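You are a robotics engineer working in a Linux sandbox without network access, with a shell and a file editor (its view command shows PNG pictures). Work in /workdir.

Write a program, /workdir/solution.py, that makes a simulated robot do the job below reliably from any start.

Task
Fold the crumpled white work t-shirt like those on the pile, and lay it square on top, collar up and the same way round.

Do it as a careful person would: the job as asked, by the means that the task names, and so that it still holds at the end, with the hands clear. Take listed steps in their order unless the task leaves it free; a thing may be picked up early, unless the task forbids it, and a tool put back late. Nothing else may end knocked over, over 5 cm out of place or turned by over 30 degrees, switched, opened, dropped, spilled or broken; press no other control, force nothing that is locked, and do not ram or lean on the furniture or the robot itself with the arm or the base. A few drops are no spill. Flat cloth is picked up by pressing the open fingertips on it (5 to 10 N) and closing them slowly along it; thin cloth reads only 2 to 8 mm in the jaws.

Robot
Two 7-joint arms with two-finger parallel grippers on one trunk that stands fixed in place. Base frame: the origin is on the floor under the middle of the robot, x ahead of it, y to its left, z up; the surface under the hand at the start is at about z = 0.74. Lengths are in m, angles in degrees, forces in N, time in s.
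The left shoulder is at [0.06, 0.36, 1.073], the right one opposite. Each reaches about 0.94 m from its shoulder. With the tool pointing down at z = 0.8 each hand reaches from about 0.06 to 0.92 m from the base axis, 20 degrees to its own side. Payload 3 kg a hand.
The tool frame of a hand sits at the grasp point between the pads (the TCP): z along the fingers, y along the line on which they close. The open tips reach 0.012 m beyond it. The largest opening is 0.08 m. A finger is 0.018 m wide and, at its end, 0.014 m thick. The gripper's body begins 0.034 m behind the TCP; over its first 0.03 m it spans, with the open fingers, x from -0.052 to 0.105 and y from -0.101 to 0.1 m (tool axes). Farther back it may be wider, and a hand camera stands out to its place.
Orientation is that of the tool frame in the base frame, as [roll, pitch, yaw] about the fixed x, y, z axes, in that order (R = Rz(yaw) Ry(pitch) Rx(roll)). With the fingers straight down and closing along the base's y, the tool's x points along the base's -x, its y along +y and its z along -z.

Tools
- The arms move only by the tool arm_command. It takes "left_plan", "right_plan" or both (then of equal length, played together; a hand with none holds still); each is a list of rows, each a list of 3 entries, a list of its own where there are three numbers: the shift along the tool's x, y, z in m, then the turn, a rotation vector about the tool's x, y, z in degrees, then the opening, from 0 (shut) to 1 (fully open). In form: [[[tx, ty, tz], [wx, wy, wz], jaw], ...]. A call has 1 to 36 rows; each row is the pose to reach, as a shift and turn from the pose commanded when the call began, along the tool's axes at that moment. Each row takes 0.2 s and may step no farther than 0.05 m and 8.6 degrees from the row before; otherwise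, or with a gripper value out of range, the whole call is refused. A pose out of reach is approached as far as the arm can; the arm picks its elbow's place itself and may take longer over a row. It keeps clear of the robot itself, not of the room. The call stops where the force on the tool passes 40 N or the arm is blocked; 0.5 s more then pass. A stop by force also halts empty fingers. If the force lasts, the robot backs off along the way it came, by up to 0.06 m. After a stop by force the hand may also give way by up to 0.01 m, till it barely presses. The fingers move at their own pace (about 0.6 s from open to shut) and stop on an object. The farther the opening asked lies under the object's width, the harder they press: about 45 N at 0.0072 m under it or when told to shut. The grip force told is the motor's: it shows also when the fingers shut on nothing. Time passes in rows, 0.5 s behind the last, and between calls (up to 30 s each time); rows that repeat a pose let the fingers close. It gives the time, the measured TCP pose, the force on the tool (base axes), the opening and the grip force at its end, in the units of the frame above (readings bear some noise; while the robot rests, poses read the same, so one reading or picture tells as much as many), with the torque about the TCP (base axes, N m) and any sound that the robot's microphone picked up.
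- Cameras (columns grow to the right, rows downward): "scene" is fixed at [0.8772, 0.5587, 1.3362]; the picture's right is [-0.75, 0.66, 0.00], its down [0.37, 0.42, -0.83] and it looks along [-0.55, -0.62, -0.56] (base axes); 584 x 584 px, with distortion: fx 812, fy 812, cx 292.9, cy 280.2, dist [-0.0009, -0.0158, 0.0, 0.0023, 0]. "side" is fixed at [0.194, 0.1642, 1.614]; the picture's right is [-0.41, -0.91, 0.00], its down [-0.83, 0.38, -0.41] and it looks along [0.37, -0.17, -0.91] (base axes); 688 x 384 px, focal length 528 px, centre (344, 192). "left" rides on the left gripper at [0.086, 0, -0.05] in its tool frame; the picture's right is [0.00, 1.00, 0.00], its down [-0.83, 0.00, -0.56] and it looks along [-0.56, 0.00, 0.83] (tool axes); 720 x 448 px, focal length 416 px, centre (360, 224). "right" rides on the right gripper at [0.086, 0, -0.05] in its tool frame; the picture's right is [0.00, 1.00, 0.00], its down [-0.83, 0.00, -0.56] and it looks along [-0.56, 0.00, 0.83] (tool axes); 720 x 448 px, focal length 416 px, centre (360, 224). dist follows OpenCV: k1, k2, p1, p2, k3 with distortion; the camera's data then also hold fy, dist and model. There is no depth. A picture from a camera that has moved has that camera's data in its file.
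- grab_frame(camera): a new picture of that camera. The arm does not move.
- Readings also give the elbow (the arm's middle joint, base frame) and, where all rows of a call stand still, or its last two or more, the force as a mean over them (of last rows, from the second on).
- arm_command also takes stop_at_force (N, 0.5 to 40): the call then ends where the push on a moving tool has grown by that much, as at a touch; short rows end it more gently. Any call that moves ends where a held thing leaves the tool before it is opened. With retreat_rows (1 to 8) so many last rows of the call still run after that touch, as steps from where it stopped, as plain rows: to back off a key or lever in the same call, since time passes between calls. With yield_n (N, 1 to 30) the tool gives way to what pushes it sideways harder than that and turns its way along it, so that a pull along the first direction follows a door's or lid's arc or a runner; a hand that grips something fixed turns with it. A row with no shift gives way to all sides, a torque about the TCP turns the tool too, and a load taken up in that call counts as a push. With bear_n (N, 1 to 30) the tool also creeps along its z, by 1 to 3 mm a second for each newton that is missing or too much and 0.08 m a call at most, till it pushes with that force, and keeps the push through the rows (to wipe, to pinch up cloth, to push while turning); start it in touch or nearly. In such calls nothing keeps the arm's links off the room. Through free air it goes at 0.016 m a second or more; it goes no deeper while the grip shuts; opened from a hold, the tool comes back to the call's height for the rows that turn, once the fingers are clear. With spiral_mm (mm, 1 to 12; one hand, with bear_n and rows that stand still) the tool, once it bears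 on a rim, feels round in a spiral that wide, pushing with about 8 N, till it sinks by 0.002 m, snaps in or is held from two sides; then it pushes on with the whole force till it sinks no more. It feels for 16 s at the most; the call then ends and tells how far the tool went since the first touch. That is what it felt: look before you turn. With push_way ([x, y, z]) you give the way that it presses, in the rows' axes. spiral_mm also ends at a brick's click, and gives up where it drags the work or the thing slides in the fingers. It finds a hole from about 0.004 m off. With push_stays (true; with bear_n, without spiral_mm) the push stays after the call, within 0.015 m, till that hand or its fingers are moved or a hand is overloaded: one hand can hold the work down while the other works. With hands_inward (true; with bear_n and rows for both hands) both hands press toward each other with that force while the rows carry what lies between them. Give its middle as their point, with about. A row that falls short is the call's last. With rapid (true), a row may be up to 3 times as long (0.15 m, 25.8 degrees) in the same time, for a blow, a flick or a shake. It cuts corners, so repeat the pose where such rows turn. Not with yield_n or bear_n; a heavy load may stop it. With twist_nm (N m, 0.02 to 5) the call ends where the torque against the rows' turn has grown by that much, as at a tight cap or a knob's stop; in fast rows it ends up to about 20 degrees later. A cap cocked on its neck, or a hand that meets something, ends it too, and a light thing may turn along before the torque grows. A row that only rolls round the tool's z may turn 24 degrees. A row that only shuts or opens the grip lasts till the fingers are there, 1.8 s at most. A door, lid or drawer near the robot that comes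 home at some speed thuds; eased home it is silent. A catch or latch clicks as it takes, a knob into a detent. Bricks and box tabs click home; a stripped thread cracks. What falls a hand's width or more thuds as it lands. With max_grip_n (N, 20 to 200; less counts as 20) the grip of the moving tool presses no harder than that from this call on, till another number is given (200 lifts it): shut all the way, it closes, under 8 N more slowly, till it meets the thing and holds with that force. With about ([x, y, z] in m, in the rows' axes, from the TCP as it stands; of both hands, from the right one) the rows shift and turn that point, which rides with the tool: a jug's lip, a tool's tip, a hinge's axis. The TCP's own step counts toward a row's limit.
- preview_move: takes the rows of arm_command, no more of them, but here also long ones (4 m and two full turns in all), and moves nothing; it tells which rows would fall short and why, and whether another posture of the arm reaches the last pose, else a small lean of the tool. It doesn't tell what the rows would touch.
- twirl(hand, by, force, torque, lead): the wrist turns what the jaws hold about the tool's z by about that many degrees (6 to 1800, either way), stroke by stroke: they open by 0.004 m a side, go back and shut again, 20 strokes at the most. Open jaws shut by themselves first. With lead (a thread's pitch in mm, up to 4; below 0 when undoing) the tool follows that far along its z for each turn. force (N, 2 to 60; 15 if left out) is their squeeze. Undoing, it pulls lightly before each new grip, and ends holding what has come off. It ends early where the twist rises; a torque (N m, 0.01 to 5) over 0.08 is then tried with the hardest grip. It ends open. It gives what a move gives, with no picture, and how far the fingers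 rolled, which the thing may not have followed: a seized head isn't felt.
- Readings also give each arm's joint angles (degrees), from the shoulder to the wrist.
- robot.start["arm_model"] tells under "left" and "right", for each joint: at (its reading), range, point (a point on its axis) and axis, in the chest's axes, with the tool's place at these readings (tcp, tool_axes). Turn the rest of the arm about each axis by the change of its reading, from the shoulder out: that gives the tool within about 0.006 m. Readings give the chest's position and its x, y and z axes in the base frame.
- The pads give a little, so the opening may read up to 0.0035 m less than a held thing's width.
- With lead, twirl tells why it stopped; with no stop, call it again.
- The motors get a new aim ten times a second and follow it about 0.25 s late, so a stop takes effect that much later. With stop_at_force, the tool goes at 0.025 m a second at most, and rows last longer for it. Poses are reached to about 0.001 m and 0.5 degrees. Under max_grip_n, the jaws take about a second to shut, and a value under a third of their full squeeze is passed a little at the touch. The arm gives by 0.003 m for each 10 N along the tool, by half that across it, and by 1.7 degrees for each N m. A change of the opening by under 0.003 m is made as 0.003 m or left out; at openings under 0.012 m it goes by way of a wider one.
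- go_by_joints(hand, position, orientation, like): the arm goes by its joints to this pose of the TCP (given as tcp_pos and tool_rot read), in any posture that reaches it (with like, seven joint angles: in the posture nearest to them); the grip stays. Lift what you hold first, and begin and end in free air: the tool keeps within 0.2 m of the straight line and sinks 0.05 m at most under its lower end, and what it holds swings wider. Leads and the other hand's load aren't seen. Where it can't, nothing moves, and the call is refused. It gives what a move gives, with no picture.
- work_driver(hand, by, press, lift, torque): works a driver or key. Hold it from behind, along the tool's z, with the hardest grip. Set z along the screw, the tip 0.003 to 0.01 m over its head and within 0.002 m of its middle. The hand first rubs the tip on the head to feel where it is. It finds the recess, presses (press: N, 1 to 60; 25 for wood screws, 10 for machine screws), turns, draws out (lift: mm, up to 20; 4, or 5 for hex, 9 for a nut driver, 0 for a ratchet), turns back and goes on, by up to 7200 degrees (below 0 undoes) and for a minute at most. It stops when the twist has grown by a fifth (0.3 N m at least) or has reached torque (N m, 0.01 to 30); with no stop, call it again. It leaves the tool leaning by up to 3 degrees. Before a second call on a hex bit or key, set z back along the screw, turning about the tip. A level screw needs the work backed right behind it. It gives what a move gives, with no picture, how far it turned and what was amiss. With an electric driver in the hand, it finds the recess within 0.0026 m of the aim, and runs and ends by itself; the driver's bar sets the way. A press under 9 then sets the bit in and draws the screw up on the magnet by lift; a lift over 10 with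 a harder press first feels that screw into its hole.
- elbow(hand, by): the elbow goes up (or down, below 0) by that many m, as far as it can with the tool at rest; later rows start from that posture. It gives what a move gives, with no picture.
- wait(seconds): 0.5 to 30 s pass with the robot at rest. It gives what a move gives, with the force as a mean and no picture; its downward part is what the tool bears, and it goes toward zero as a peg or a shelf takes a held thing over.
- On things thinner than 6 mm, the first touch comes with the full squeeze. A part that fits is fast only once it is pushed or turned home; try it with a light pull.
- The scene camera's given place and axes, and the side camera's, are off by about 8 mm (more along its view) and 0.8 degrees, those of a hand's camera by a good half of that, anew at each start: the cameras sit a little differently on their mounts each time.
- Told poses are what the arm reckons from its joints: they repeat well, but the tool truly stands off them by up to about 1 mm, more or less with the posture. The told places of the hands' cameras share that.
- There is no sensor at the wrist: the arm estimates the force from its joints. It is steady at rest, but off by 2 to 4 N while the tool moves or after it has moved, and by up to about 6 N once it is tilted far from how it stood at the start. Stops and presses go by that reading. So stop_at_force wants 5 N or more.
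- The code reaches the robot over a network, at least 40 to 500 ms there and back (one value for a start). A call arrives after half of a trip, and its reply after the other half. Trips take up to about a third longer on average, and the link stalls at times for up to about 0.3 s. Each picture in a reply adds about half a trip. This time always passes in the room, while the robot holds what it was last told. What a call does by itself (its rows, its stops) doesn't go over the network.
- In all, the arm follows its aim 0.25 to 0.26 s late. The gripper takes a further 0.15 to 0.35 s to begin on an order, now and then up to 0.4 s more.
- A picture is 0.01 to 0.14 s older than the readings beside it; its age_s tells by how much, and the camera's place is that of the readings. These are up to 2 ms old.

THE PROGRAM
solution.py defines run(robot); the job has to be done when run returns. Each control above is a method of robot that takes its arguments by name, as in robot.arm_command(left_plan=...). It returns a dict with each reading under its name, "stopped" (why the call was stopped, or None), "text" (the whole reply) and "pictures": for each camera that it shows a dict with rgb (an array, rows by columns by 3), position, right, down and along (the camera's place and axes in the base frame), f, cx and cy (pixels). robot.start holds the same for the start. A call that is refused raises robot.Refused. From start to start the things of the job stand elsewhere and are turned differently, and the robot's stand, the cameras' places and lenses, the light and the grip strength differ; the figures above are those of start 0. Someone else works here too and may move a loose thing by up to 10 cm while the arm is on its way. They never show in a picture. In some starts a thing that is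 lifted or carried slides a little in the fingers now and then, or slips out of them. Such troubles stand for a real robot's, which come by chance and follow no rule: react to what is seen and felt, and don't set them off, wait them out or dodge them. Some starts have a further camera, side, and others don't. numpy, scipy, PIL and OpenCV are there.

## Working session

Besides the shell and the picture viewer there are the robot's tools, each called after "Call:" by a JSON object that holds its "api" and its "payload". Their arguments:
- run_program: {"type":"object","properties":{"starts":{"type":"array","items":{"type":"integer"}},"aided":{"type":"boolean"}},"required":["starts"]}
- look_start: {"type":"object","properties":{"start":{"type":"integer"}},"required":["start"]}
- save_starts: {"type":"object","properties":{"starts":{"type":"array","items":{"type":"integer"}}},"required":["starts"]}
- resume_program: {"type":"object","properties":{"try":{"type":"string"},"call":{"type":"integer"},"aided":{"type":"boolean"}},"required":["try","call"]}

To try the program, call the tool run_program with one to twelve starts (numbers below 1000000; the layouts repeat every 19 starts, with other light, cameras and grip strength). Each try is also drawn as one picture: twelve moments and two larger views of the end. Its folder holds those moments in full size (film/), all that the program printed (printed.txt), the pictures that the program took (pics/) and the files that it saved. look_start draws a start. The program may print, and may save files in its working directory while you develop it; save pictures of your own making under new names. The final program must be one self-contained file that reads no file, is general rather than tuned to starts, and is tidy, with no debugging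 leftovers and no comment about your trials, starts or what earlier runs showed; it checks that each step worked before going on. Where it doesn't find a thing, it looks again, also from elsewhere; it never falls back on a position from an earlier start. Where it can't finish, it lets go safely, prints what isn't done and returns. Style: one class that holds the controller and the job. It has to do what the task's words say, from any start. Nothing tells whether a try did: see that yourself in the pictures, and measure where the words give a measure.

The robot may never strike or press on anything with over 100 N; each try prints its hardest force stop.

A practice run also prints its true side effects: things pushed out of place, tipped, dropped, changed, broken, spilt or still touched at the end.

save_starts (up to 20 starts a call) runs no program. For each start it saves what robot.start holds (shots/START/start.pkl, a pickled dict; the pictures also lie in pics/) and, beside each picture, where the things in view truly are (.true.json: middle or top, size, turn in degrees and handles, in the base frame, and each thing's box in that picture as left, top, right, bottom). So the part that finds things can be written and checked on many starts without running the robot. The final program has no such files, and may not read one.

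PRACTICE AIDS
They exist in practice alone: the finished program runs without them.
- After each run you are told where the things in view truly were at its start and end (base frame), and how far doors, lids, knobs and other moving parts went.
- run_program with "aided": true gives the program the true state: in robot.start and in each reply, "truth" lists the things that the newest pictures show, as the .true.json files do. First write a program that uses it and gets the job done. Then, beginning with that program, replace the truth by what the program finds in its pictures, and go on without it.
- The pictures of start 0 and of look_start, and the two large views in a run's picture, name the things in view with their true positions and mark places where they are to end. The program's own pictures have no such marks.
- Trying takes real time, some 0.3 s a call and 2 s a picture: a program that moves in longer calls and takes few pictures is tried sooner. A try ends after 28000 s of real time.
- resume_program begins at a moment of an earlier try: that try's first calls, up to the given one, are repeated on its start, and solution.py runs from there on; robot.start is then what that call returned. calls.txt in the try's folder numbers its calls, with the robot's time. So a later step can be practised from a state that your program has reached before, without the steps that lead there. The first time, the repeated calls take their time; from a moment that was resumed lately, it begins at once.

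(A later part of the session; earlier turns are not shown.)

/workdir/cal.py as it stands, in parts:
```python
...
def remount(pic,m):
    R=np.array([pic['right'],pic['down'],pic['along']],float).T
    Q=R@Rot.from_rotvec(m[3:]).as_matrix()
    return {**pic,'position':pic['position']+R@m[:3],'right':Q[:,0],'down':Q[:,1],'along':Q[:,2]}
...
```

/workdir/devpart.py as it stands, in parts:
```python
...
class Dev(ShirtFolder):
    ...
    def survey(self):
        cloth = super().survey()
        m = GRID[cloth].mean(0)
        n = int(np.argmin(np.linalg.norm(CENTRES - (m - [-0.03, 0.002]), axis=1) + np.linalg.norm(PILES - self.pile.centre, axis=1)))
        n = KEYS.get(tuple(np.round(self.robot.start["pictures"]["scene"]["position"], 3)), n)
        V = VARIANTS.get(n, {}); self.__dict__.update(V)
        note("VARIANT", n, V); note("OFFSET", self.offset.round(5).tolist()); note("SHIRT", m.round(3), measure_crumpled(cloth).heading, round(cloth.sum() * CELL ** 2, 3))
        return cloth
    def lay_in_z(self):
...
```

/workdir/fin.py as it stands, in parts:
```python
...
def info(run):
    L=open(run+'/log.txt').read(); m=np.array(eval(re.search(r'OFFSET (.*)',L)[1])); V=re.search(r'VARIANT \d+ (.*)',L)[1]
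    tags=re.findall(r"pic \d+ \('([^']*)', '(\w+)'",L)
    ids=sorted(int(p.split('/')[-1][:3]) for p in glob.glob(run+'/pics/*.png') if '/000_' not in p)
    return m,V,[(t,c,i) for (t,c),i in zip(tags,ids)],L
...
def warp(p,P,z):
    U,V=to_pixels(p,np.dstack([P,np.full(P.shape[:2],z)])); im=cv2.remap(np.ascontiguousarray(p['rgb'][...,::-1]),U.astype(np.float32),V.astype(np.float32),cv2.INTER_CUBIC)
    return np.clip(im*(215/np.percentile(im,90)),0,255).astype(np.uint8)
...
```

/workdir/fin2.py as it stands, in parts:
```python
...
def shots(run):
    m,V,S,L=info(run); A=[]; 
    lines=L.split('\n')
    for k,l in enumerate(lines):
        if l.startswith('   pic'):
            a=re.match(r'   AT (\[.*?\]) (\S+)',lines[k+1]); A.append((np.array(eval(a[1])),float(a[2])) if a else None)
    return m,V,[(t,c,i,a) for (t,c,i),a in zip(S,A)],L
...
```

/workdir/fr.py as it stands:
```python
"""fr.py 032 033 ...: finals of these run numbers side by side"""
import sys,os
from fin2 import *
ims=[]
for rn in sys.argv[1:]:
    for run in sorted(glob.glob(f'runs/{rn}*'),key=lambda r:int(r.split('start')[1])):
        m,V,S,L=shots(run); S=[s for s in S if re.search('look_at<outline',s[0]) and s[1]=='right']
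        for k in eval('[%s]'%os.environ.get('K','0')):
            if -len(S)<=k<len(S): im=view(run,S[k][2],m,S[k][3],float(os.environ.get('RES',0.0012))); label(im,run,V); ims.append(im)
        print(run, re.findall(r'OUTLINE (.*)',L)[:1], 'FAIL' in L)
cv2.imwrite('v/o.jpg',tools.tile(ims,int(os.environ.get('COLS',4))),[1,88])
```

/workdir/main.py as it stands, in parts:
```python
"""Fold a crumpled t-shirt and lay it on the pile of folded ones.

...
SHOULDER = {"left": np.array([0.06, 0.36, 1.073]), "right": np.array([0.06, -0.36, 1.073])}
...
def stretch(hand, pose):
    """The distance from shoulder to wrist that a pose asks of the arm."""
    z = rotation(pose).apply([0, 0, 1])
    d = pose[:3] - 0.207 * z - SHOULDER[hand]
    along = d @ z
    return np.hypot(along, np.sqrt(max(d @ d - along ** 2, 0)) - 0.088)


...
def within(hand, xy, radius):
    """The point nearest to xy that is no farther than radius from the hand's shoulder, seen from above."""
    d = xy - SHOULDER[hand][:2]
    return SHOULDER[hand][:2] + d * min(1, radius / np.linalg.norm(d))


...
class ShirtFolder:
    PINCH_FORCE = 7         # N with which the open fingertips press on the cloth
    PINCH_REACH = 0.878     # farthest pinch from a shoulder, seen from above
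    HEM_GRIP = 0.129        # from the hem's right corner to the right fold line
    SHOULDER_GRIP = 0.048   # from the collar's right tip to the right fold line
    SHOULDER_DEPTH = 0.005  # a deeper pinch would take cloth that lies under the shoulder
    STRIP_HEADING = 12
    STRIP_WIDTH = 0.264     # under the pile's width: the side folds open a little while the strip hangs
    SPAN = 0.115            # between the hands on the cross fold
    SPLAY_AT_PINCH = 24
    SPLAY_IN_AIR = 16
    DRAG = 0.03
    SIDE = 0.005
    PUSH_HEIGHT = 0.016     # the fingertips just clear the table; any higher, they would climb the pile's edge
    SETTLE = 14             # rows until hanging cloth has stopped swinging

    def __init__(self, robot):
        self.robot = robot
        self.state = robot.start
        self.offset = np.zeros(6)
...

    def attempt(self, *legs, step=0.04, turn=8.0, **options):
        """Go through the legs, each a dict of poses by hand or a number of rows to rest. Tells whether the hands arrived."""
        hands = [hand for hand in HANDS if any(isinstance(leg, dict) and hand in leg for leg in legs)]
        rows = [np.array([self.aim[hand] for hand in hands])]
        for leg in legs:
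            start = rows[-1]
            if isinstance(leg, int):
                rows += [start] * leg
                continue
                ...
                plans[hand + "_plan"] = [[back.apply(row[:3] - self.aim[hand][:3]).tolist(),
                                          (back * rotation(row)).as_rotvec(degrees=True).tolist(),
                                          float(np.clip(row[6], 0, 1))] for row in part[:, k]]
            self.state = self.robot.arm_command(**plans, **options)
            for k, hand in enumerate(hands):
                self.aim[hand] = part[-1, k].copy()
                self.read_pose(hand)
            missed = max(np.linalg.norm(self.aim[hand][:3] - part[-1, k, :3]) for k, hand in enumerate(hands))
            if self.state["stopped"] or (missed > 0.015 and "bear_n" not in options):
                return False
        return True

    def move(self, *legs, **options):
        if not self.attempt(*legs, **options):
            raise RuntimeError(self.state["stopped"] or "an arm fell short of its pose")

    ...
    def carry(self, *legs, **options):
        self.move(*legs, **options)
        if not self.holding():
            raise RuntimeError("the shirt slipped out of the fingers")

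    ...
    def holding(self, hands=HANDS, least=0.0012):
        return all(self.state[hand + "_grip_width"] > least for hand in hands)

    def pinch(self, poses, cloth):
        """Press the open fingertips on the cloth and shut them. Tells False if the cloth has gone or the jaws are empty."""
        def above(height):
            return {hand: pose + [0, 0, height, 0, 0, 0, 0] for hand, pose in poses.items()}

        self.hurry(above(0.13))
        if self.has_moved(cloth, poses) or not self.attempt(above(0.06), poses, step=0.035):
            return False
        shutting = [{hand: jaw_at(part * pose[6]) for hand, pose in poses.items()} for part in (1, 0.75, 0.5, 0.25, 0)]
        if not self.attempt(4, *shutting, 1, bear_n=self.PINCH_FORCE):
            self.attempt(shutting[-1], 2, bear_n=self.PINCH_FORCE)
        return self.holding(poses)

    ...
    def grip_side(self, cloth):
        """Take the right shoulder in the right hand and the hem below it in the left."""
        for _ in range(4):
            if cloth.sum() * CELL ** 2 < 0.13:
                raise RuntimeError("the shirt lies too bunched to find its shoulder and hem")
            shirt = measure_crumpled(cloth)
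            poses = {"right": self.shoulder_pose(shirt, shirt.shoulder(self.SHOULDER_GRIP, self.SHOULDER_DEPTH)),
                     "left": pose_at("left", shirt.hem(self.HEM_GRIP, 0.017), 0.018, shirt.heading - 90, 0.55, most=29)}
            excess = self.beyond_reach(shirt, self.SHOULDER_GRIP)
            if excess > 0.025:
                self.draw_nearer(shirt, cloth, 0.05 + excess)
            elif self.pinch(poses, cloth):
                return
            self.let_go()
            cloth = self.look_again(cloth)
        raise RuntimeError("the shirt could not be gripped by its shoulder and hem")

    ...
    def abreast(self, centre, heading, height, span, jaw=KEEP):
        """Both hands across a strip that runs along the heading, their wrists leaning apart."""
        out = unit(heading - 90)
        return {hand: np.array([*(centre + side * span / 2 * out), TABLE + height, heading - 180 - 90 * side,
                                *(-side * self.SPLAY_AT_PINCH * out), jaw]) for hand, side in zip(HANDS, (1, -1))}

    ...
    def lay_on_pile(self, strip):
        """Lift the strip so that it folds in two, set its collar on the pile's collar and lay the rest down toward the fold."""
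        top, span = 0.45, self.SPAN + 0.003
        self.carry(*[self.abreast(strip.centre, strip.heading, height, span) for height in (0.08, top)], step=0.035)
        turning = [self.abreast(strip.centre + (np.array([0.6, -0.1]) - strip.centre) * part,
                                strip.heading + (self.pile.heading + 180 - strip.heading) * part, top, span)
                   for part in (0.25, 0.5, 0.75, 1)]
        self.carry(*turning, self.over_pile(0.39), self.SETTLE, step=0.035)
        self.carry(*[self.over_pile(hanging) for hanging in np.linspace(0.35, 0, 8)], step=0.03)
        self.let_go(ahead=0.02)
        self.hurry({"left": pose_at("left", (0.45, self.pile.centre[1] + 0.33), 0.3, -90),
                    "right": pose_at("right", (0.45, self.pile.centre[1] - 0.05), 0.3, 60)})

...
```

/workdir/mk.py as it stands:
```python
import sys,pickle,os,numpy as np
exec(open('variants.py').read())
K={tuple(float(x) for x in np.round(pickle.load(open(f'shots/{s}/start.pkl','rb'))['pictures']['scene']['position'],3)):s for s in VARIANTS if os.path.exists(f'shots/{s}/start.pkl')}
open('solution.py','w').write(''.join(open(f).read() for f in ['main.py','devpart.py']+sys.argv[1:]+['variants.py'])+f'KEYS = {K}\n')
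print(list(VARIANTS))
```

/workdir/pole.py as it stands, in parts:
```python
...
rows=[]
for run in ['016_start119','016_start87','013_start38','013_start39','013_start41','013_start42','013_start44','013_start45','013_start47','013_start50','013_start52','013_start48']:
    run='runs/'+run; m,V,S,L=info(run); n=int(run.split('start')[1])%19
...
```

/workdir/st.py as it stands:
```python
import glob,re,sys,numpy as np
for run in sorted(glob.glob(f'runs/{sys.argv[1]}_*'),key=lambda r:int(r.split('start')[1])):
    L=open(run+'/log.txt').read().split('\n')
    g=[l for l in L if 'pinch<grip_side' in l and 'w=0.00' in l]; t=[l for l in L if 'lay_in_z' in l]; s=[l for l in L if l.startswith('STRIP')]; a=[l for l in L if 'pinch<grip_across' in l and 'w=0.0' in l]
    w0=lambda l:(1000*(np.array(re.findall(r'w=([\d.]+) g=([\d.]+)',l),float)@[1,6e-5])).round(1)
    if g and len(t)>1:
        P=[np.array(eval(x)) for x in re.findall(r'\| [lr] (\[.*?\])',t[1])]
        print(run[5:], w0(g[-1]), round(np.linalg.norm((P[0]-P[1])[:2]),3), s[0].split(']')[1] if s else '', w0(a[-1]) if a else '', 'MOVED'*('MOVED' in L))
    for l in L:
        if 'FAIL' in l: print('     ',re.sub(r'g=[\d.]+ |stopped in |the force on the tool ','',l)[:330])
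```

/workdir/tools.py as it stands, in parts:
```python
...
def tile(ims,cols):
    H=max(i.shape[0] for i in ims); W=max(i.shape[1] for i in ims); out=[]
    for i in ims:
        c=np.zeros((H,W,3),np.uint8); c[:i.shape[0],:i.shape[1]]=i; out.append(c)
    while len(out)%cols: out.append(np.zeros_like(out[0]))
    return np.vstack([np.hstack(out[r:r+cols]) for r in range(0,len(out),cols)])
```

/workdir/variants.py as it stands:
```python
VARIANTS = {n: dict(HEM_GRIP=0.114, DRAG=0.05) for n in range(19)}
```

```bash
cd /workdir && python - <<'E'
from fin2 import *
import main as M
ims=[]
for run in ('013_start47','018_start9','022_start28'):
    run='runs/'+run; m,V,S,L=shots(run) if '022' in run else (*info(run),)
    for s in [s for s in S if 'crumpled' in s[0]][1::2][:2]:
        p=remount(pic(run,s[2]),m); res=0.001; a,b=np.meshgrid(np.arange(0.92,0.58,-res),np.arange(0.36,-0.28,-res),indexing='ij'); im=warp(p,np.dstack([a,b]),0.748); cv2.putText(im,run,(3,14),0,0.5,(0,0,255)); ims.append(im)
cv2.imwrite('v/o.jpg',tools.tile(ims,2),[1,85])
E
```

```text
(no output)
```

View /workdir/v/o.jpg

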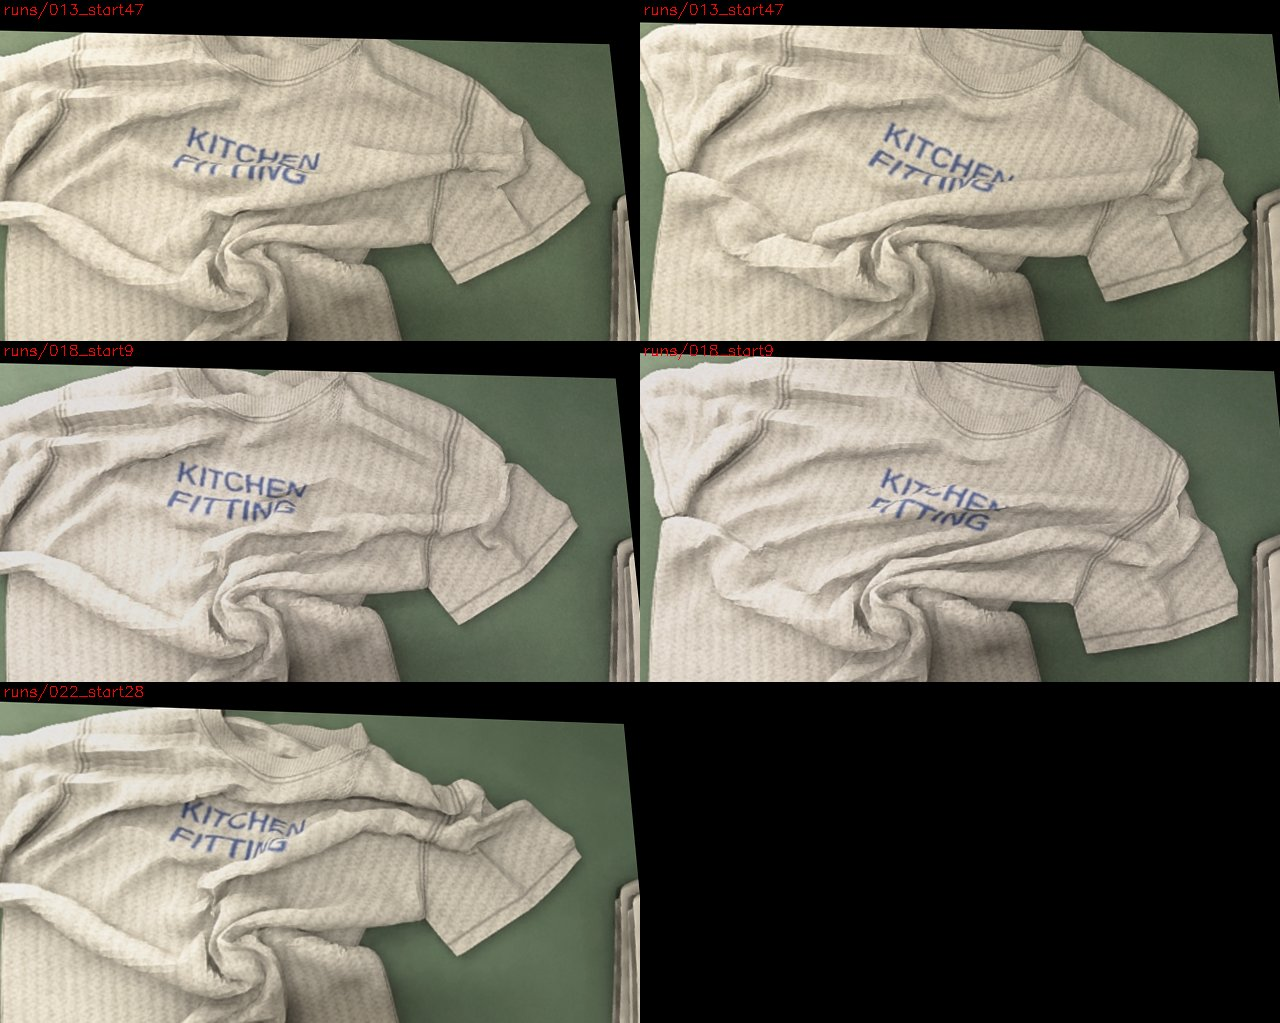

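```bash
cd /workdir && python - <<'E'
import main as M, numpy as np, glob, re
class R: start={h+k:v for h in M.HANDS for k,v in (('_grip_width',.08),('_tcp_pos',[0,0,0]),('_tool_rot',[180,0,180]))}
d=M.ShirtFolder(R)
for f in sorted(glob.glob('runs/03[5]*/log.txt')+glob.glob('runs/027*/log.txt')):
    s=re.search(r'STRIP (\[.*?\]) (\S+)',open(f).read()); c=np.array(eval(s[1])); h=float(s[2])
    if c[1]>0.26: print(f[5:17],c,h,np.linalg.norm(c-M.SHOULDER['right'][:2]).round(3),[round(M.stretch('right',d.abreast(cc,h,z,0.118)['right']),3) for cc,z in ((c,0.018),(c,0.45),(M.within('right',c,0.82),0.45),(M.within('right',c,0.81),0.45))])
E
```

```text
027_start229 [0.5841 0.2925] 102.6 0.837 [np.float64(0.663), np.float64(0.704), np.float64(0.689), np.float64(0.68)]
027_start235 [0.5856 0.2898] 101.3 0.836 [np.float64(0.664), np.float64(0.705), np.float64(0.691), np.float64(0.682)]
027_start237 [0.5838 0.2769] 102.0 0.825 [np.float64(0.651), np.float64(0.693), np.float64(0.689), np.float64(0.68)]
035_start248 [0.5996 0.3084] 99.5 0.859 [np.float64(0.689), np.float64(0.73), np.float64(0.694), np.float64(0.685)]
035_start254 [0.5921 0.3043] 100.1 0.851 [np.float64(0.681), np.float64(0.722), np.float64(0.694), np.float64(0.685)]
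035_start255 [0.5988 0.3019] 99.6 0.853 [np.float64(0.683), np.float64(0.724), np.float64(0.694), np.float64(0.685)]
035_start256 [0.5885 0.2964] 101.6 0.843 [np.float64(0.67), np.float64(0.711), np.float64(0.691), np.float64(0.682)]
```

```bash
cd /workdir && python - <<'E'
s=open('main.py').read()
s=s.replace('''        self.carry(*[self.abreast(strip.centre, strip.heading, height, span) for height in (0.08, top)], step=0.035)
        turning = [self.abreast(strip.centre + (np.array([0.6, -0.1]) - strip.centre) * part,
''','''        lifted = within("right", strip.centre, 0.82)
        self.carry(self.abreast(strip.centre, strip.heading, 0.08, span), self.abreast(lifted, strip.heading, top, span), step=0.035)
        turning = [self.abreast(lifted + (np.array([0.6, -0.1]) - lifted) * part,
''')
s=s.replace("def attempt(self, *legs, step=0.04, turn=8.0, **options):","def attempt(self, *legs, step=0.04, turn=8.0, slack=0.015, **options):")
s=s.replace('''(missed > 0.015 and "bear_n" not in options):''','''missed > slack:''')
s=s.replace('''        self.move(*legs, **options)
        if not self.holding():''','''        self.move(*legs, slack=0.05, **options)
        if not self.holding():''')
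s=s.replace('''        if not self.attempt(4, *shutting, 1, bear_n=self.PINCH_FORCE):
            self.attempt(shutting[-1], 2, bear_n=self.PINCH_FORCE)''','''        if not self.attempt(4, *shutting, 1, slack=0.08, bear_n=self.PINCH_FORCE):
            self.attempt(shutting[-1], 2, slack=0.08, bear_n=self.PINCH_FORCE)''')
s=s.replace("DRAG = 0.03","DRAG = 0.04").replace("if excess > 0.025:","if excess > self.REACH_SLACK:").replace("    HEM_GRIP =","    REACH_SLACK = 0.025\n    HEM_GRIP =")
open('main.py','w').write(s)
d=open('devpart.py').read()
d=d.replace("V = VARIANTS.get(n, {}); self","V = VARIANTS.get(n, {})\n        if isinstance(V, list): V = V[int(round(abs(self.robot.start['pictures']['scene']['position'][2]) * 1e4)) % len(V)]\n        self")
open('devpart.py','w').write(d)
E
echo "VARIANTS = {9: [dict(REACH_SLACK=0.025), dict(REACH_SLACK=0.0)]}" > variants.py; sed -i "s/for s in VARIANTS if os.path/for s in VARIANTS if not isinstance(VARIANTS[s],list) and os.path/" mk.py; python mk.py && python mock2.py 9 1 2>&1 | tail -22
```

```text
[9]
   release {'left': [0.418, -0.212], 'right': [0.419, -0.33]}
   OUTLINE [-0.171  0.161 -0.13   0.132  0.173  0.134]
Done: laying the shirt neatly on the pile.
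   pushed to [ 0.569 -0.401]
   OUTLINE [-0.172  0.16  -0.136  0.126  0.173  0.134]
Done: leaving the pile in its place.
   time 81 pics 12 gap 0.406
START 1
   PILE [0.5594, -0.4937] 0.6 0.344 0.266
   VARIANT 1 {}
   SHIRT [0.635 0.026] -2 0.187
   STRIP [0.5881, 0.3016] 100.5 0.265 0.688 0.279 0.89
   PILE [0.5605, -0.4949] 0.5 0.346 0.268
   pushed to [ 0.569 -0.274]
   PILE [0.5605, -0.2748] 0.6 0.346 0.268
   release {'left': [0.418, -0.212], 'right': [0.419, -0.33]}
   OUTLINE [-0.171  0.161 -0.13   0.132  0.173  0.134]
Done: laying the shirt neatly on the pile.
   pushed to [ 0.569 -0.501]
   OUTLINE [-0.173  0.159 -0.136  0.126  0.173  0.134]
Done: leaving the pile in its place.
   time 88 pics 13 gap 0.385
```

Call:
{"api": "run_program", "payload": {"starts": [275,294,313,332,351,370,389,408,427,446,465,267]}}

```text
start 275: the program ran to its end; ended at 167 s after 66 calls; force stops 0; side effects: none; picture: runs/036_start275/film.png
truly, at the start (base frame, m): white work t-shirt middle [0.695, 0.155, 0.752], its own corners (two of the hem, then the upper outer ends) [[0.432, 0.358, 0.742], [0.467, -0.065, 0.742], [0.841, -0.145, 0.757], [0.81, 0.421, 0.741]], the middle of its top edge [0.849, 0.154, 0.745], 55% lying open; folded white t-shirt middle [0.569, -0.394, 0.769], turned -89.0 degrees; folded white t-shirt middle [0.586, -0.389, 0.749], turned -91.0 degrees
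truly, at the end (base frame, m): white work t-shirt middle [0.556, -0.392, 0.798], its own corners (two of the hem, then the upper outer ends) [[0.691, -0.31, 0.792], [0.671, -0.422, 0.788], [0.648, -0.318, 0.809], [0.632, -0.331, 0.803]], the middle of its top edge [0.731, -0.375, 0.781], 25% lying open
Done: laying the shirt neatly on the pile.
Done: leaving the pile in its place.

start 294: the program ran to its end; ended at 115 s after 46 calls; force stops 0; side effects: none; picture: runs/036_start294/film.png
truly, at the start (base frame, m): white work t-shirt middle [0.695, 0.155, 0.752], its own corners (two of the hem, then the upper outer ends) [[0.432, 0.358, 0.742], [0.467, -0.065, 0.742], [0.841, -0.144, 0.757], [0.81, 0.421, 0.741]], the middle of its top edge [0.849, 0.154, 0.745], 55% lying open; folded white t-shirt middle [0.569, -0.394, 0.769], turned -89.0 degrees; folded white t-shirt middle [0.586, -0.389, 0.749], turned -91.0 degrees
truly, at the end (base frame, m): white work t-shirt middle [0.553, -0.397, 0.793], its own corners (two of the hem, then the upper outer ends) [[0.703, -0.364, 0.781], [0.689, -0.427, 0.784], [0.672, -0.365, 0.791], [0.617, -0.333, 0.788]], the middle of its top edge [0.732, -0.358, 0.781], 28% lying open
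Done: laying the shirt neatly on the pile.
Done: leaving the pile in its place.

start 313: the program ran to its end; ended at 114 s after 46 calls; force stops 0; side effects: none; picture: runs/036_start313/film.png
truly, at the start (base frame, m): white work t-shirt middle [0.695, 0.155, 0.752], its own corners (two of the hem, then the upper outer ends) [[0.432, 0.358, 0.742], [0.467, -0.065, 0.742], [0.841, -0.144, 0.757], [0.81, 0.421, 0.741]], the middle of its top edge [0.849, 0.154, 0.745], 55% lying open; folded white t-shirt middle [0.569, -0.394, 0.769], turned -89.0 degrees; folded white t-shirt middle [0.586, -0.389, 0.749], turned -91.0 degrees
truly, at the end (base frame, m): white work t-shirt middle [0.557, -0.397, 0.793], its own corners (two of the hem, then the upper outer ends) [[0.697, -0.274, 0.785], [0.666, -0.42, 0.793], [0.683, -0.38, 0.792], [0.627, -0.329, 0.784]], the middle of its top edge [0.739, -0.38, 0.781], 29% lying open
Done: laying the shirt neatly on the pile.
Done: leaving the pile in its place.

start 332: the program ran to its end; ended at 111 s after 46 calls; force stops 0; side effects: none; picture: runs/036_start332/film.png
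truly, at the start (base frame, m): white work t-shirt middle [0.695, 0.155, 0.752], its own corners (two of the hem, then the upper outer ends) [[0.432, 0.358, 0.742], [0.467, -0.065, 0.742], [0.841, -0.144, 0.757], [0.81, 0.421, 0.741]], the middle of its top edge [0.849, 0.154, 0.745], 55% lying open; folded white t-shirt middle [0.569, -0.394, 0.769], turned -89.0 degrees; folded white t-shirt middle [0.586, -0.389, 0.749], turned -91.0 degrees
truly, at the end (base frame, m): white work t-shirt middle [0.559, -0.389, 0.794], its own corners (two of the hem, then the upper outer ends) [[0.69, -0.304, 0.802], [0.641, -0.424, 0.797], [0.686, -0.362, 0.785], [0.632, -0.379, 0.792]], the middle of its top edge [0.736, -0.338, 0.781], 28% lying open
Done: laying the shirt neatly on the pile.
Done: leaving the pile in its place.

start 351: the program ran to its end; ended at 85 s after 43 calls; force stops 0; side effects: none; picture: runs/036_start351/film.png
truly, at the start (base frame, m): white work t-shirt middle [0.695, 0.155, 0.752], its own corners (two of the hem, then the upper outer ends) [[0.432, 0.358, 0.742], [0.467, -0.065, 0.742], [0.841, -0.144, 0.757], [0.81, 0.421, 0.741]], the middle of its top edge [0.849, 0.154, 0.745], 55% lying open; folded white t-shirt middle [0.569, -0.394, 0.769], turned -89.0 degrees; folded white t-shirt middle [0.586, -0.389, 0.749], turned -91.0 degrees
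truly, at the end (base frame, m): white work t-shirt middle [0.526, 0.489, 0.765], its own corners (two of the hem, then the upper outer ends) [[0.472, 0.51, 0.771], [0.468, 0.579, 0.746], [0.385, 0.578, 0.742], [0.742, 0.512, 0.742]], the middle of its top edge [0.517, 0.281, 0.742], 29% lying open
Looking again: the shirt slipped out of the fingers.
Looking again: the shirt lies too bunched to find its shoulder and hem.
Not done: laying the shirt neatly on the pile (the shirt lies too bunched to find its shoulder and hem).
Done: leaving the pile in its place.

start 370: the program ran to its end; ended at 157 s after 68 calls; force stops 0; side effects: none; picture: runs/036_start370/film.png
truly, at the start (base frame, m): white work t-shirt middle [0.695, 0.155, 0.752], its own corners (two of the hem, then the upper outer ends) [[0.432, 0.358, 0.742], [0.467, -0.065, 0.742], [0.841, -0.144, 0.757], [0.81, 0.421, 0.741]], the middle of its top edge [0.849, 0.154, 0.745], 55% lying open; folded white t-shirt middle [0.569, -0.394, 0.769], turned -89.0 degrees; folded white t-shirt middle [0.586, -0.389, 0.749], turned -91.0 degrees
truly, at the end (base frame, m): white work t-shirt middle [0.559, -0.377, 0.795], its own corners (two of the hem, then the upper outer ends) [[0.703, -0.289, 0.791], [0.683, -0.411, 0.785], [0.668, -0.316, 0.805], [0.645, -0.367, 0.793]], the middle of its top edge [0.734, -0.323, 0.781], 26% lying open
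Done: laying the shirt neatly on the pile.
Done: leaving the pile in its place.

start 389: the program ran to its end; ended at 107 s after 46 calls; force stops 0; side effects: none; picture: runs/036_start389/film.png
truly, at the start (base frame, m): white work t-shirt middle [0.695, 0.155, 0.752], its own corners (two of the hem, then the upper outer ends) [[0.432, 0.358, 0.742], [0.467, -0.065, 0.742], [0.841, -0.144, 0.757], [0.81, 0.421, 0.741]], the middle of its top edge [0.849, 0.154, 0.745], 55% lying open; folded white t-shirt middle [0.569, -0.394, 0.769], turned -89.0 degrees; folded white t-shirt middle [0.586, -0.389, 0.749], turned -91.0 degrees
truly, at the end (base frame, m): white work t-shirt middle [0.558, -0.4, 0.793], its own corners (two of the hem, then the upper outer ends) [[0.689, -0.337, 0.785], [0.685, -0.445, 0.792], [0.684, -0.379, 0.789], [0.632, -0.34, 0.789]], the middle of its top edge [0.734, -0.366, 0.781], 28% lying open
Done: laying the shirt neatly on the pile.
Done: leaving the pile in its place.

start 408: the program ran to its end; ended at 133 s after 58 calls; force stops 0; side effects: none; picture: runs/036_start408/film.png
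truly, at the start (base frame, m): white work t-shirt middle [0.695, 0.155, 0.752], its own corners (two of the hem, then the upper outer ends) [[0.432, 0.358, 0.742], [0.467, -0.065, 0.742], [0.841, -0.144, 0.757], [0.81, 0.421, 0.741]], the middle of its top edge [0.849, 0.154, 0.745], 55% lying open; folded white t-shirt middle [0.569, -0.394, 0.769], turned -89.0 degrees; folded white t-shirt middle [0.586, -0.389, 0.749], turned -91.0 degrees
truly, at the end (base frame, m): white work t-shirt middle [0.554, -0.389, 0.795], its own corners (two of the hem, then the upper outer ends) [[0.71, -0.298, 0.8], [0.666, -0.399, 0.801], [0.661, -0.342, 0.799], [0.622, -0.354, 0.784]], the middle of its top edge [0.722, -0.355, 0.781], 26% lying open
Done: laying the shirt neatly on the pile.
Done: leaving the pile in its place.

start 427: the program ran to its end; ended at 172 s after 68 calls; force stops 0; side effects: none; picture: runs/036_start427/film.png
truly, at the start (base frame, m): white work t-shirt middle [0.695, 0.155, 0.752], its own corners (two of the hem, then the upper outer ends) [[0.432, 0.358, 0.742], [0.467, -0.065, 0.742], [0.841, -0.144, 0.757], [0.81, 0.421, 0.741]], the middle of its top edge [0.849, 0.154, 0.745], 55% lying open; folded white t-shirt middle [0.569, -0.394, 0.769], turned -89.0 degrees; folded white t-shirt middle [0.586, -0.389, 0.749], turned -91.0 degrees
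truly, at the end (base frame, m): white work t-shirt middle [0.553, -0.381, 0.796], its own corners (two of the hem, then the upper outer ends) [[0.695, -0.31, 0.781], [0.67, -0.431, 0.782], [0.659, -0.313, 0.806], [0.628, -0.35, 0.785]], the middle of its top edge [0.73, -0.355, 0.781], 26% lying open
Done: laying the shirt neatly on the pile.
Done: leaving the pile in its place.

start 446: the program ran to its end; ended at 138 s after 58 calls; force stops 0; side effects: none; picture: runs/036_start446/film.png
truly, at the start (base frame, m): white work t-shirt middle [0.695, 0.155, 0.752], its own corners (two of the hem, then the upper outer ends) [[0.432, 0.358, 0.742], [0.467, -0.065, 0.742], [0.841, -0.144, 0.757], [0.81, 0.421, 0.741]], the middle of its top edge [0.849, 0.154, 0.745], 55% lying open; folded white t-shirt middle [0.569, -0.394, 0.769], turned -89.0 degrees; folded white t-shirt middle [0.586, -0.389, 0.749], turned -91.0 degrees
truly, at the end (base frame, m): white work t-shirt middle [0.555, -0.395, 0.794], its own corners (two of the hem, then the upper outer ends) [[0.716, -0.28, 0.788], [0.687, -0.438, 0.786], [0.634, -0.382, 0.8], [0.611, -0.293, 0.796]], the middle of its top edge [0.72, -0.365, 0.781], 28% lying open
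Done: laying the shirt neatly on the pile.
Done: leaving the pile in its place.

start 465: the program ran to its end; ended at 147 s after 56 calls; force stops 0; side effects: none; picture: runs/036_start465/film.png
truly, at the start (base frame, m): white work t-shirt middle [0.695, 0.155, 0.752], its own corners (two of the hem, then the upper outer ends) [[0.432, 0.358, 0.742], [0.467, -0.065, 0.742], [0.841, -0.145, 0.757], [0.81, 0.421, 0.741]], the middle of its top edge [0.849, 0.154, 0.745], 55% lying open; folded white t-shirt middle [0.569, -0.394, 0.769], turned -89.0 degrees; folded white t-shirt middle [0.586, -0.389, 0.749], turned -91.0 degrees
truly, at the end (base frame, m): white work t-shirt middle [0.555, -0.397, 0.795], its own corners (two of the hem, then the upper outer ends) [[0.711, -0.311, 0.784], [0.701, -0.434, 0.786], [0.659, -0.346, 0.801], [0.629, -0.376, 0.785]], the middle of its top edge [0.72, -0.357, 0.785], 26% lying open
Done: laying the shirt neatly on the pile.
Done: leaving the pile in its place.

start 267: the program ran to its end; ended at 123 s after 54 calls; force stops 2, the hardest at 40 N; side effects: none; picture: runs/036_start267/film.png
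truly, at the start (base frame, m): white work t-shirt middle [0.666, 0.025, 0.752], its own corners (two of the hem, then the upper outer ends) [[0.43, 0.259, 0.742], [0.413, -0.166, 0.742], [0.774, -0.291, 0.757], [0.813, 0.275, 0.741]], the middle of its top edge [0.819, 0.006, 0.745], 55% lying open; folded white t-shirt middle [0.569, -0.494, 0.769], turned -89.0 degrees; folded white t-shirt middle [0.586, -0.489, 0.749], turned -91.0 degrees
truly, at the end (base frame, m): white work t-shirt middle [0.585, 0.255, 0.749], its own corners (two of the hem, then the upper outer ends) [[0.587, 0.638, 0.742], [0.5, 0.579, 0.742], [0.711, 0.062, 0.746], [0.567, 0.125, 0.741]], the middle of its top edge [0.657, -0.031, 0.742], 47% lying open
Looking again: the shirt's sides are not folded under.
Looking again: stopped in row 4 (left hand): the force on the tool passed its limit at 40 N (the readings are from after the stop) (hand on the other arm); the commanded pose is now the measured one.
Not done: laying the shirt neatly on the pile (stopped in row 4 (left hand): the force on the tool passed its limit at 40 N (the readings are from after the stop) (hand on the other arm); the commanded pose is now the measured one).
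Done: leaving the pile in its place.
```

```bash
cd /workdir; python st.py 036; python fr.py 036 >/dev/null; cp v/o.jpg v/a.jpg; python fin.py s 036; for s in 351 267; do sed 's/ g=[0-9.]*//g; s/q=[^|]*//g' runs/036_start$s/log.txt | grep -v "AT \|look_at" | head -24 | cut -c1-220; done
```

```text
036_start267 [7.  6.4] 0.634   
      [89.6] pinch<grip_side FAIL row 4 (left hand): passed its limit a | l [0.5661, 0.3114, 1.0017] F=[-2.7, 3.0, 0.9] w=0.0515 q=[-58, -4, 63, 132, 4, 50, -66] | r [0.6275, 0.176, 1.0131] F=[0.7, -3.7, -2.7] w=0.0515 q=[34, 33, 11, 90, -22, 30, -144]
      [102.9] pinch<grip_side FAIL row 4 (left hand): passed its limit a | l [0.5662, 0.3112, 1.0019] F=[-3.4, 3.6, 0.5] w=0.0515 q=[-58, -3, 63, 131, 3, 51, -66] | r [0.6296, 0.1758, 1.0135] F=[2.1, -3.2, -1.9] w=0.0515 q=[34, 33, 11, 90, -22, 30, -144]
036_start275 [5.1 3.2] 0.635  98.7 0.253 0.691 0.27 0.89 [7.6 9.7] 
036_start294 [5.2 5.7] 0.631  100.3 0.264 0.692 0.275 0.91 [9.2 8.9] 
036_start313 [6.6 6.5] 0.624  102.8 0.267 0.696 0.29 0.9 [8.9 7.8] 
036_start332 [5.  6.7] 0.63  101.4 0.25 0.705 0.264 0.9 [7.5 7.8] 
036_start370 [6.2 2.8] 0.634  101.7 0.228 0.694 0.25 0.88 [8.7 9.4] 
036_start389 [5.3 6.1] 0.63  99.1 0.262 0.705 0.275 0.9 [8.9 7.2] 
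036_start408 [6.2 5. ] 0.634  100.5 0.263 0.708 0.27 0.92 [7.5 8. ] 
036_start427 [5.7 3.6] 0.635  99.9 0.236 0.693 0.263 0.88 [7.8 8.2] 
036_start446 [5.3 5. ] 0.634  98.8 0.278 0.71 0.287 0.9 [7.6 7.5] 
036_start465 [5.3 3.9] 0.634  98.7 0.258 0.703 0.27 0.9 [8.8 7.7] 
PILE [0.5675, -0.3935] 0.7 0.363 0.282
VARIANT 9 {'REACH_SLACK': 0.025}
OFFSET [-0.00144, 0.00354, 0.00125, -0.00284, 0.00331, 0.00081]
SHIRT [0.669 0.154] 5 0.194
[16.0] pinch<draw_nearer   | l [0.6198, 0.6003, 1.1405] F=[-0.2, 0.2, 1.9] w=0.0799 | r [0.8381, -0.0589, 0.8915] F=[0.7, -0.9, 0.2] w=0.044 
   pic 5 ('has_moved<pinch', 'right', np.float64(16.0))
[18.7] pinch<draw_nearer   | l [0.6201, 0.6003, 1.14] F=[-0.6, 0.1, 0.5] w=0.0799 | r [0.8388, -0.0595, 0.7591] F=[0.5, -1.1, 2.3] w=0.044 
[22.4] pinch<draw_nearer   | l [0.62, 0.6001, 1.14] F=[-0.9, 0.1, 0.7] w=0.0799 | r [0.8406, -0.0593, 0.7576] F=[-0.4, -2.6, 8.3] w=0.0027 
[24.3] draw_nearer<grip_side   | l [0.6201, 0.6005, 1.14] F=[0.0, -0.3, 0.7] w=0.0799 | r [0.7925, -0.1224, 0.7661] F=[2.2, 1.2, -1.5] w=0.0027 
[26.4] let_go<grip_side   | l [0.6201, 0.6005, 1.2302] F=[-0.8, 0.3, -0.8] w=0.0799 | r [0.7925, -0.1227, 0.8552] F=[0.9, -0.4, -0.6] w=0.0316 
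[36.6] pinch<grip_side   | l [0.4625, 0.0646, 0.8885] F=[-1.0, -0.8, 0.0] w=0.0446 | r [0.8618, -0.0011, 0.8911] F=[1.7, -1.2, -2.4] w=0.044 
   pic 8 ('has_moved<pinch', 'right', np.float64(36.6))
   pic 9 ('has_moved<pinch', 'left', np.float64(36.6))
[40.7] pinch<grip_side   | l [0.4636, 0.0649, 0.7581] F=[-0.7, -0.6, 0.5] w=0.0446 | r [0.8622, -0.0023, 0.7599] F=[1.4, -0.7, -0.3] w=0.044 
[44.0] pinch<grip_side   | l [0.4647, 0.0642, 0.7565] F=[0.5, 0.4, 6.8] w=0.0205 | r [0.8688, -0.0002, 0.7573] F=[1.1, -0.5, 6.2] w=0.0216 
[50.1] lay_in_z<fold   | l [0.4911, 0.5076, 1.3008] F=[-0.9, -0.8, -0.5] w=0.0038 | r [0.6081, -0.0417, 1.283] F=[0.6, -0.5, -1.1] w=0.0 
[54.0] withdraw<fold   | l [0.4909, 0.5079, 0.8785] F=[-1.1, 0.0, 1.2] w=0.0038 | r [0.6079, -0.0412, 0.8601] F=[-1.2, -0.5, 0.2] w=0.0 
[56.1] let_go<withdraw   | l [0.4909, 0.508, 0.9678] F=[0.0, -0.8, -0.2] w=0.0319 | r [0.609, -0.0417, 0.9487] F=[0.1, -0.3, 0.3] w=0.0321 
[57.6] withdraw<fold   | l [0.4908, 0.5075, 1.0597] F=[-0.9, -1.6, -0.4] w=0.0319 | r [0.6082, -0.042, 1.0399] F=[-0.1, -0.7, -0.9] w=0.0321 
[61.3] withdraw<fold   | l [0.6202, 0.5997, 1.1396] F=[0.1, -0.6, -0.4] w=0.0799 | r [0.6083, -0.0421, 1.0406] F=[-0.4, -1.5, 0.0] w=0.0321 
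[72.1] withdraw<fold   | l [0.6202, 0.6, 1.1406] F=[-1.3, -0.4, 0.1] w=0.0799 | r [0.6234, 0.039, 1.1598] F=[0.9, -0.8, -0.6] w=0.0799 
[73.2] withdraw<fold   | l [0.6201, 0.5999, 1.1397] F=[-0.2, -0.4, 0.6] w=0.0799 | r [0.6234, 0.039, 1.1599] F=[0.8, -0.7, -0.6] w=0.0799 
[82.6] withdraw<do_job   | l [0.6199, 0.6, 1.14] F=[0.1, -0.6, -0.7] w=0.0799 | r [0.4479, 0.2108, 1.1597] F=[1.6, -2.1, -1.0] w=0.0799 
[83.7] withdraw<do_job   | l [0.6199, 0.6, 1.14] F=[0.4, -0.6, -0.6] w=0.0799 | r [0.4479, 0.2108, 1.1597] F=[1.6, -2.2, -1.1] w=0.0799 
PILE [0.565, -0.4949] 0.1 0.362 0.281
VARIANT 1 {}
OFFSET [-0.00209, -0.00169, -0.00164, 0.00646, -0.00698, 0.00914]
SHIRT [0.636 0.027] -1 0.192
[17.1] pinch<grip_side   | l [0.4235, -0.0315, 0.8881] F=[1.8, -0.7, 0.4] w=0.0439 | r [0.8119, -0.1013, 0.8888] F=[-0.4, 0.1, -0.2] w=0.0439 
   pic 5 ('has_moved<pinch', 'right', np.float64(17.1))
   pic 6 ('has_moved<pinch', 'left', np.float64(17.1))
[20.1] pinch<grip_side   | l [0.4238, -0.0317, 0.7586] F=[1.9, 0.8, -1.0] w=0.0439 | r [0.8112, -0.1017, 0.76] F=[0.4, -1.6, 2.2] w=0.0439 
[28.5] pinch<grip_side   | l [0.4254, -0.0322, 0.7563] F=[2.0, -0.3, 8.5] w=0.0065 | r [0.8126, -0.1008, 0.7579] F=[-1.6, -1.2, 7.0] w=0.005 
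[34.4] lay_in_z<fold   | l [0.4897, 0.5063, 1.2994] F=[-1.4, -0.9, -2.2] w=0.0043 | r [0.6064, -0.0429, 1.2862] F=[-0.9, -0.3, -0.9] w=0.0047 
[38.2] lay_in_z<fold   | l [0.4755, 0.5783, 1.3054] F=[-0.5, -4.1, -1.8] w=0.0043 | r [0.6087, -0.0417, 1.2897] F=[-1.9, 1.7, -1.6] w=0.0043 
[40.8] lay_in_z<fold   | l [0.4295, 0.5595, 1.3051] F=[0.5, -1.7, -1.0] w=0.0043 | r [0.5599, -0.0537, 1.2899] F=[-0.3, 1.0, -1.7] w=0.0043 
[44.6] lay_in_z<fold   | l [0.3987, 0.5531, 1.3041] F=[1.4, -0.5, -2.5] w=0.0043 | r [0.5286, -0.0596, 1.2898] F=[-0.4, 0.6, -0.4] w=0.0043 
[51.2] lay_in_z<fold   | l [0.4209, 0.5575, 0.7687] F=[2.3, -2.2, -0.4] w=0.0043 | r [0.5509, -0.0552, 0.7683] F=[0.3, 0.8, -0.7] w=0.0043 
[58.0] let_go<lay_in_z   | l [0.5006, 0.5574, 0.8593] F=[0.3, 0.6, -1.2] w=0.0324 | r [0.6307, -0.0553, 0.8584] F=[0.0, -0.2, -1.3] w=0.0324 
PILE [0.5659, -0.495] 0.2 0.364 0.282
[65.6] slide_pile<bring_pile_near   | l [0.6207, 0.5997, 1.1395] F=[0.9, -0.9, 0.2] w=0.0799 | r [0.5776, -0.6762, 0.8404] F=[0.0, -0.8, -1.3] w=0.0796 
[67.3] slide_pile<bring_pile_near   | l [0.6206, 0.5997, 1.1396] F=[1.4, -1.2, -0.4] w=0.0799 | r [0.5767, -0.6764, 0.7564] F=[-0.4, -1.0, 0.6] w=0.0796 
[71.8] slide_pile<bring_pile_near   | l [0.6205, 0.5998, 1.1396] F=[0.2, -0.7, -0.8] w=0.0799 | r [0.5744, -0.432, 0.7559] F=[-0.5, -3.0, 0.3] w=0.0796 
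[74.6] slide_pile<bring_pile_near   | l [0.6205, 0.5997, 1.1397] F=[0.1, -0.4, -1.2] w=0.0799 | r [0.5766, -0.4711, 0.939] F=[0.1, -1.2, -0.7] w=0.0796 
PILE [0.5652, -0.2809] 2.2 0.361 0.276
[78.0] withdraw<fold   | l [0.6196, 0.6005, 1.1396] F=[0.7, 0.0, -1.1] w=0.0799 | r [0.514, -0.2804, 1.3396] F=[-1.2, -1.5, 0.1] w=0.0796 
[79.0] withdraw<fold   | l [0.6203, 0.5997, 1.1396] F=[0.6, 0.3, -0.9] w=0.0799 | r [0.5139, -0.2804, 1.3397] F=[-1.4, -1.5, 0.1] w=0.0796 
[89.6] pinch<grip_side FAIL stopped in row 4 (left hand): the force on the tool passed its limit a | l [0.5661, 0.3114, 1.0017] F=[-2.7, 3.0, 0.9] w=0.0515 | r [0.6275, 0.176, 1.0131] F=[0.7, -3.7, -2.7] w=0.0515 
```

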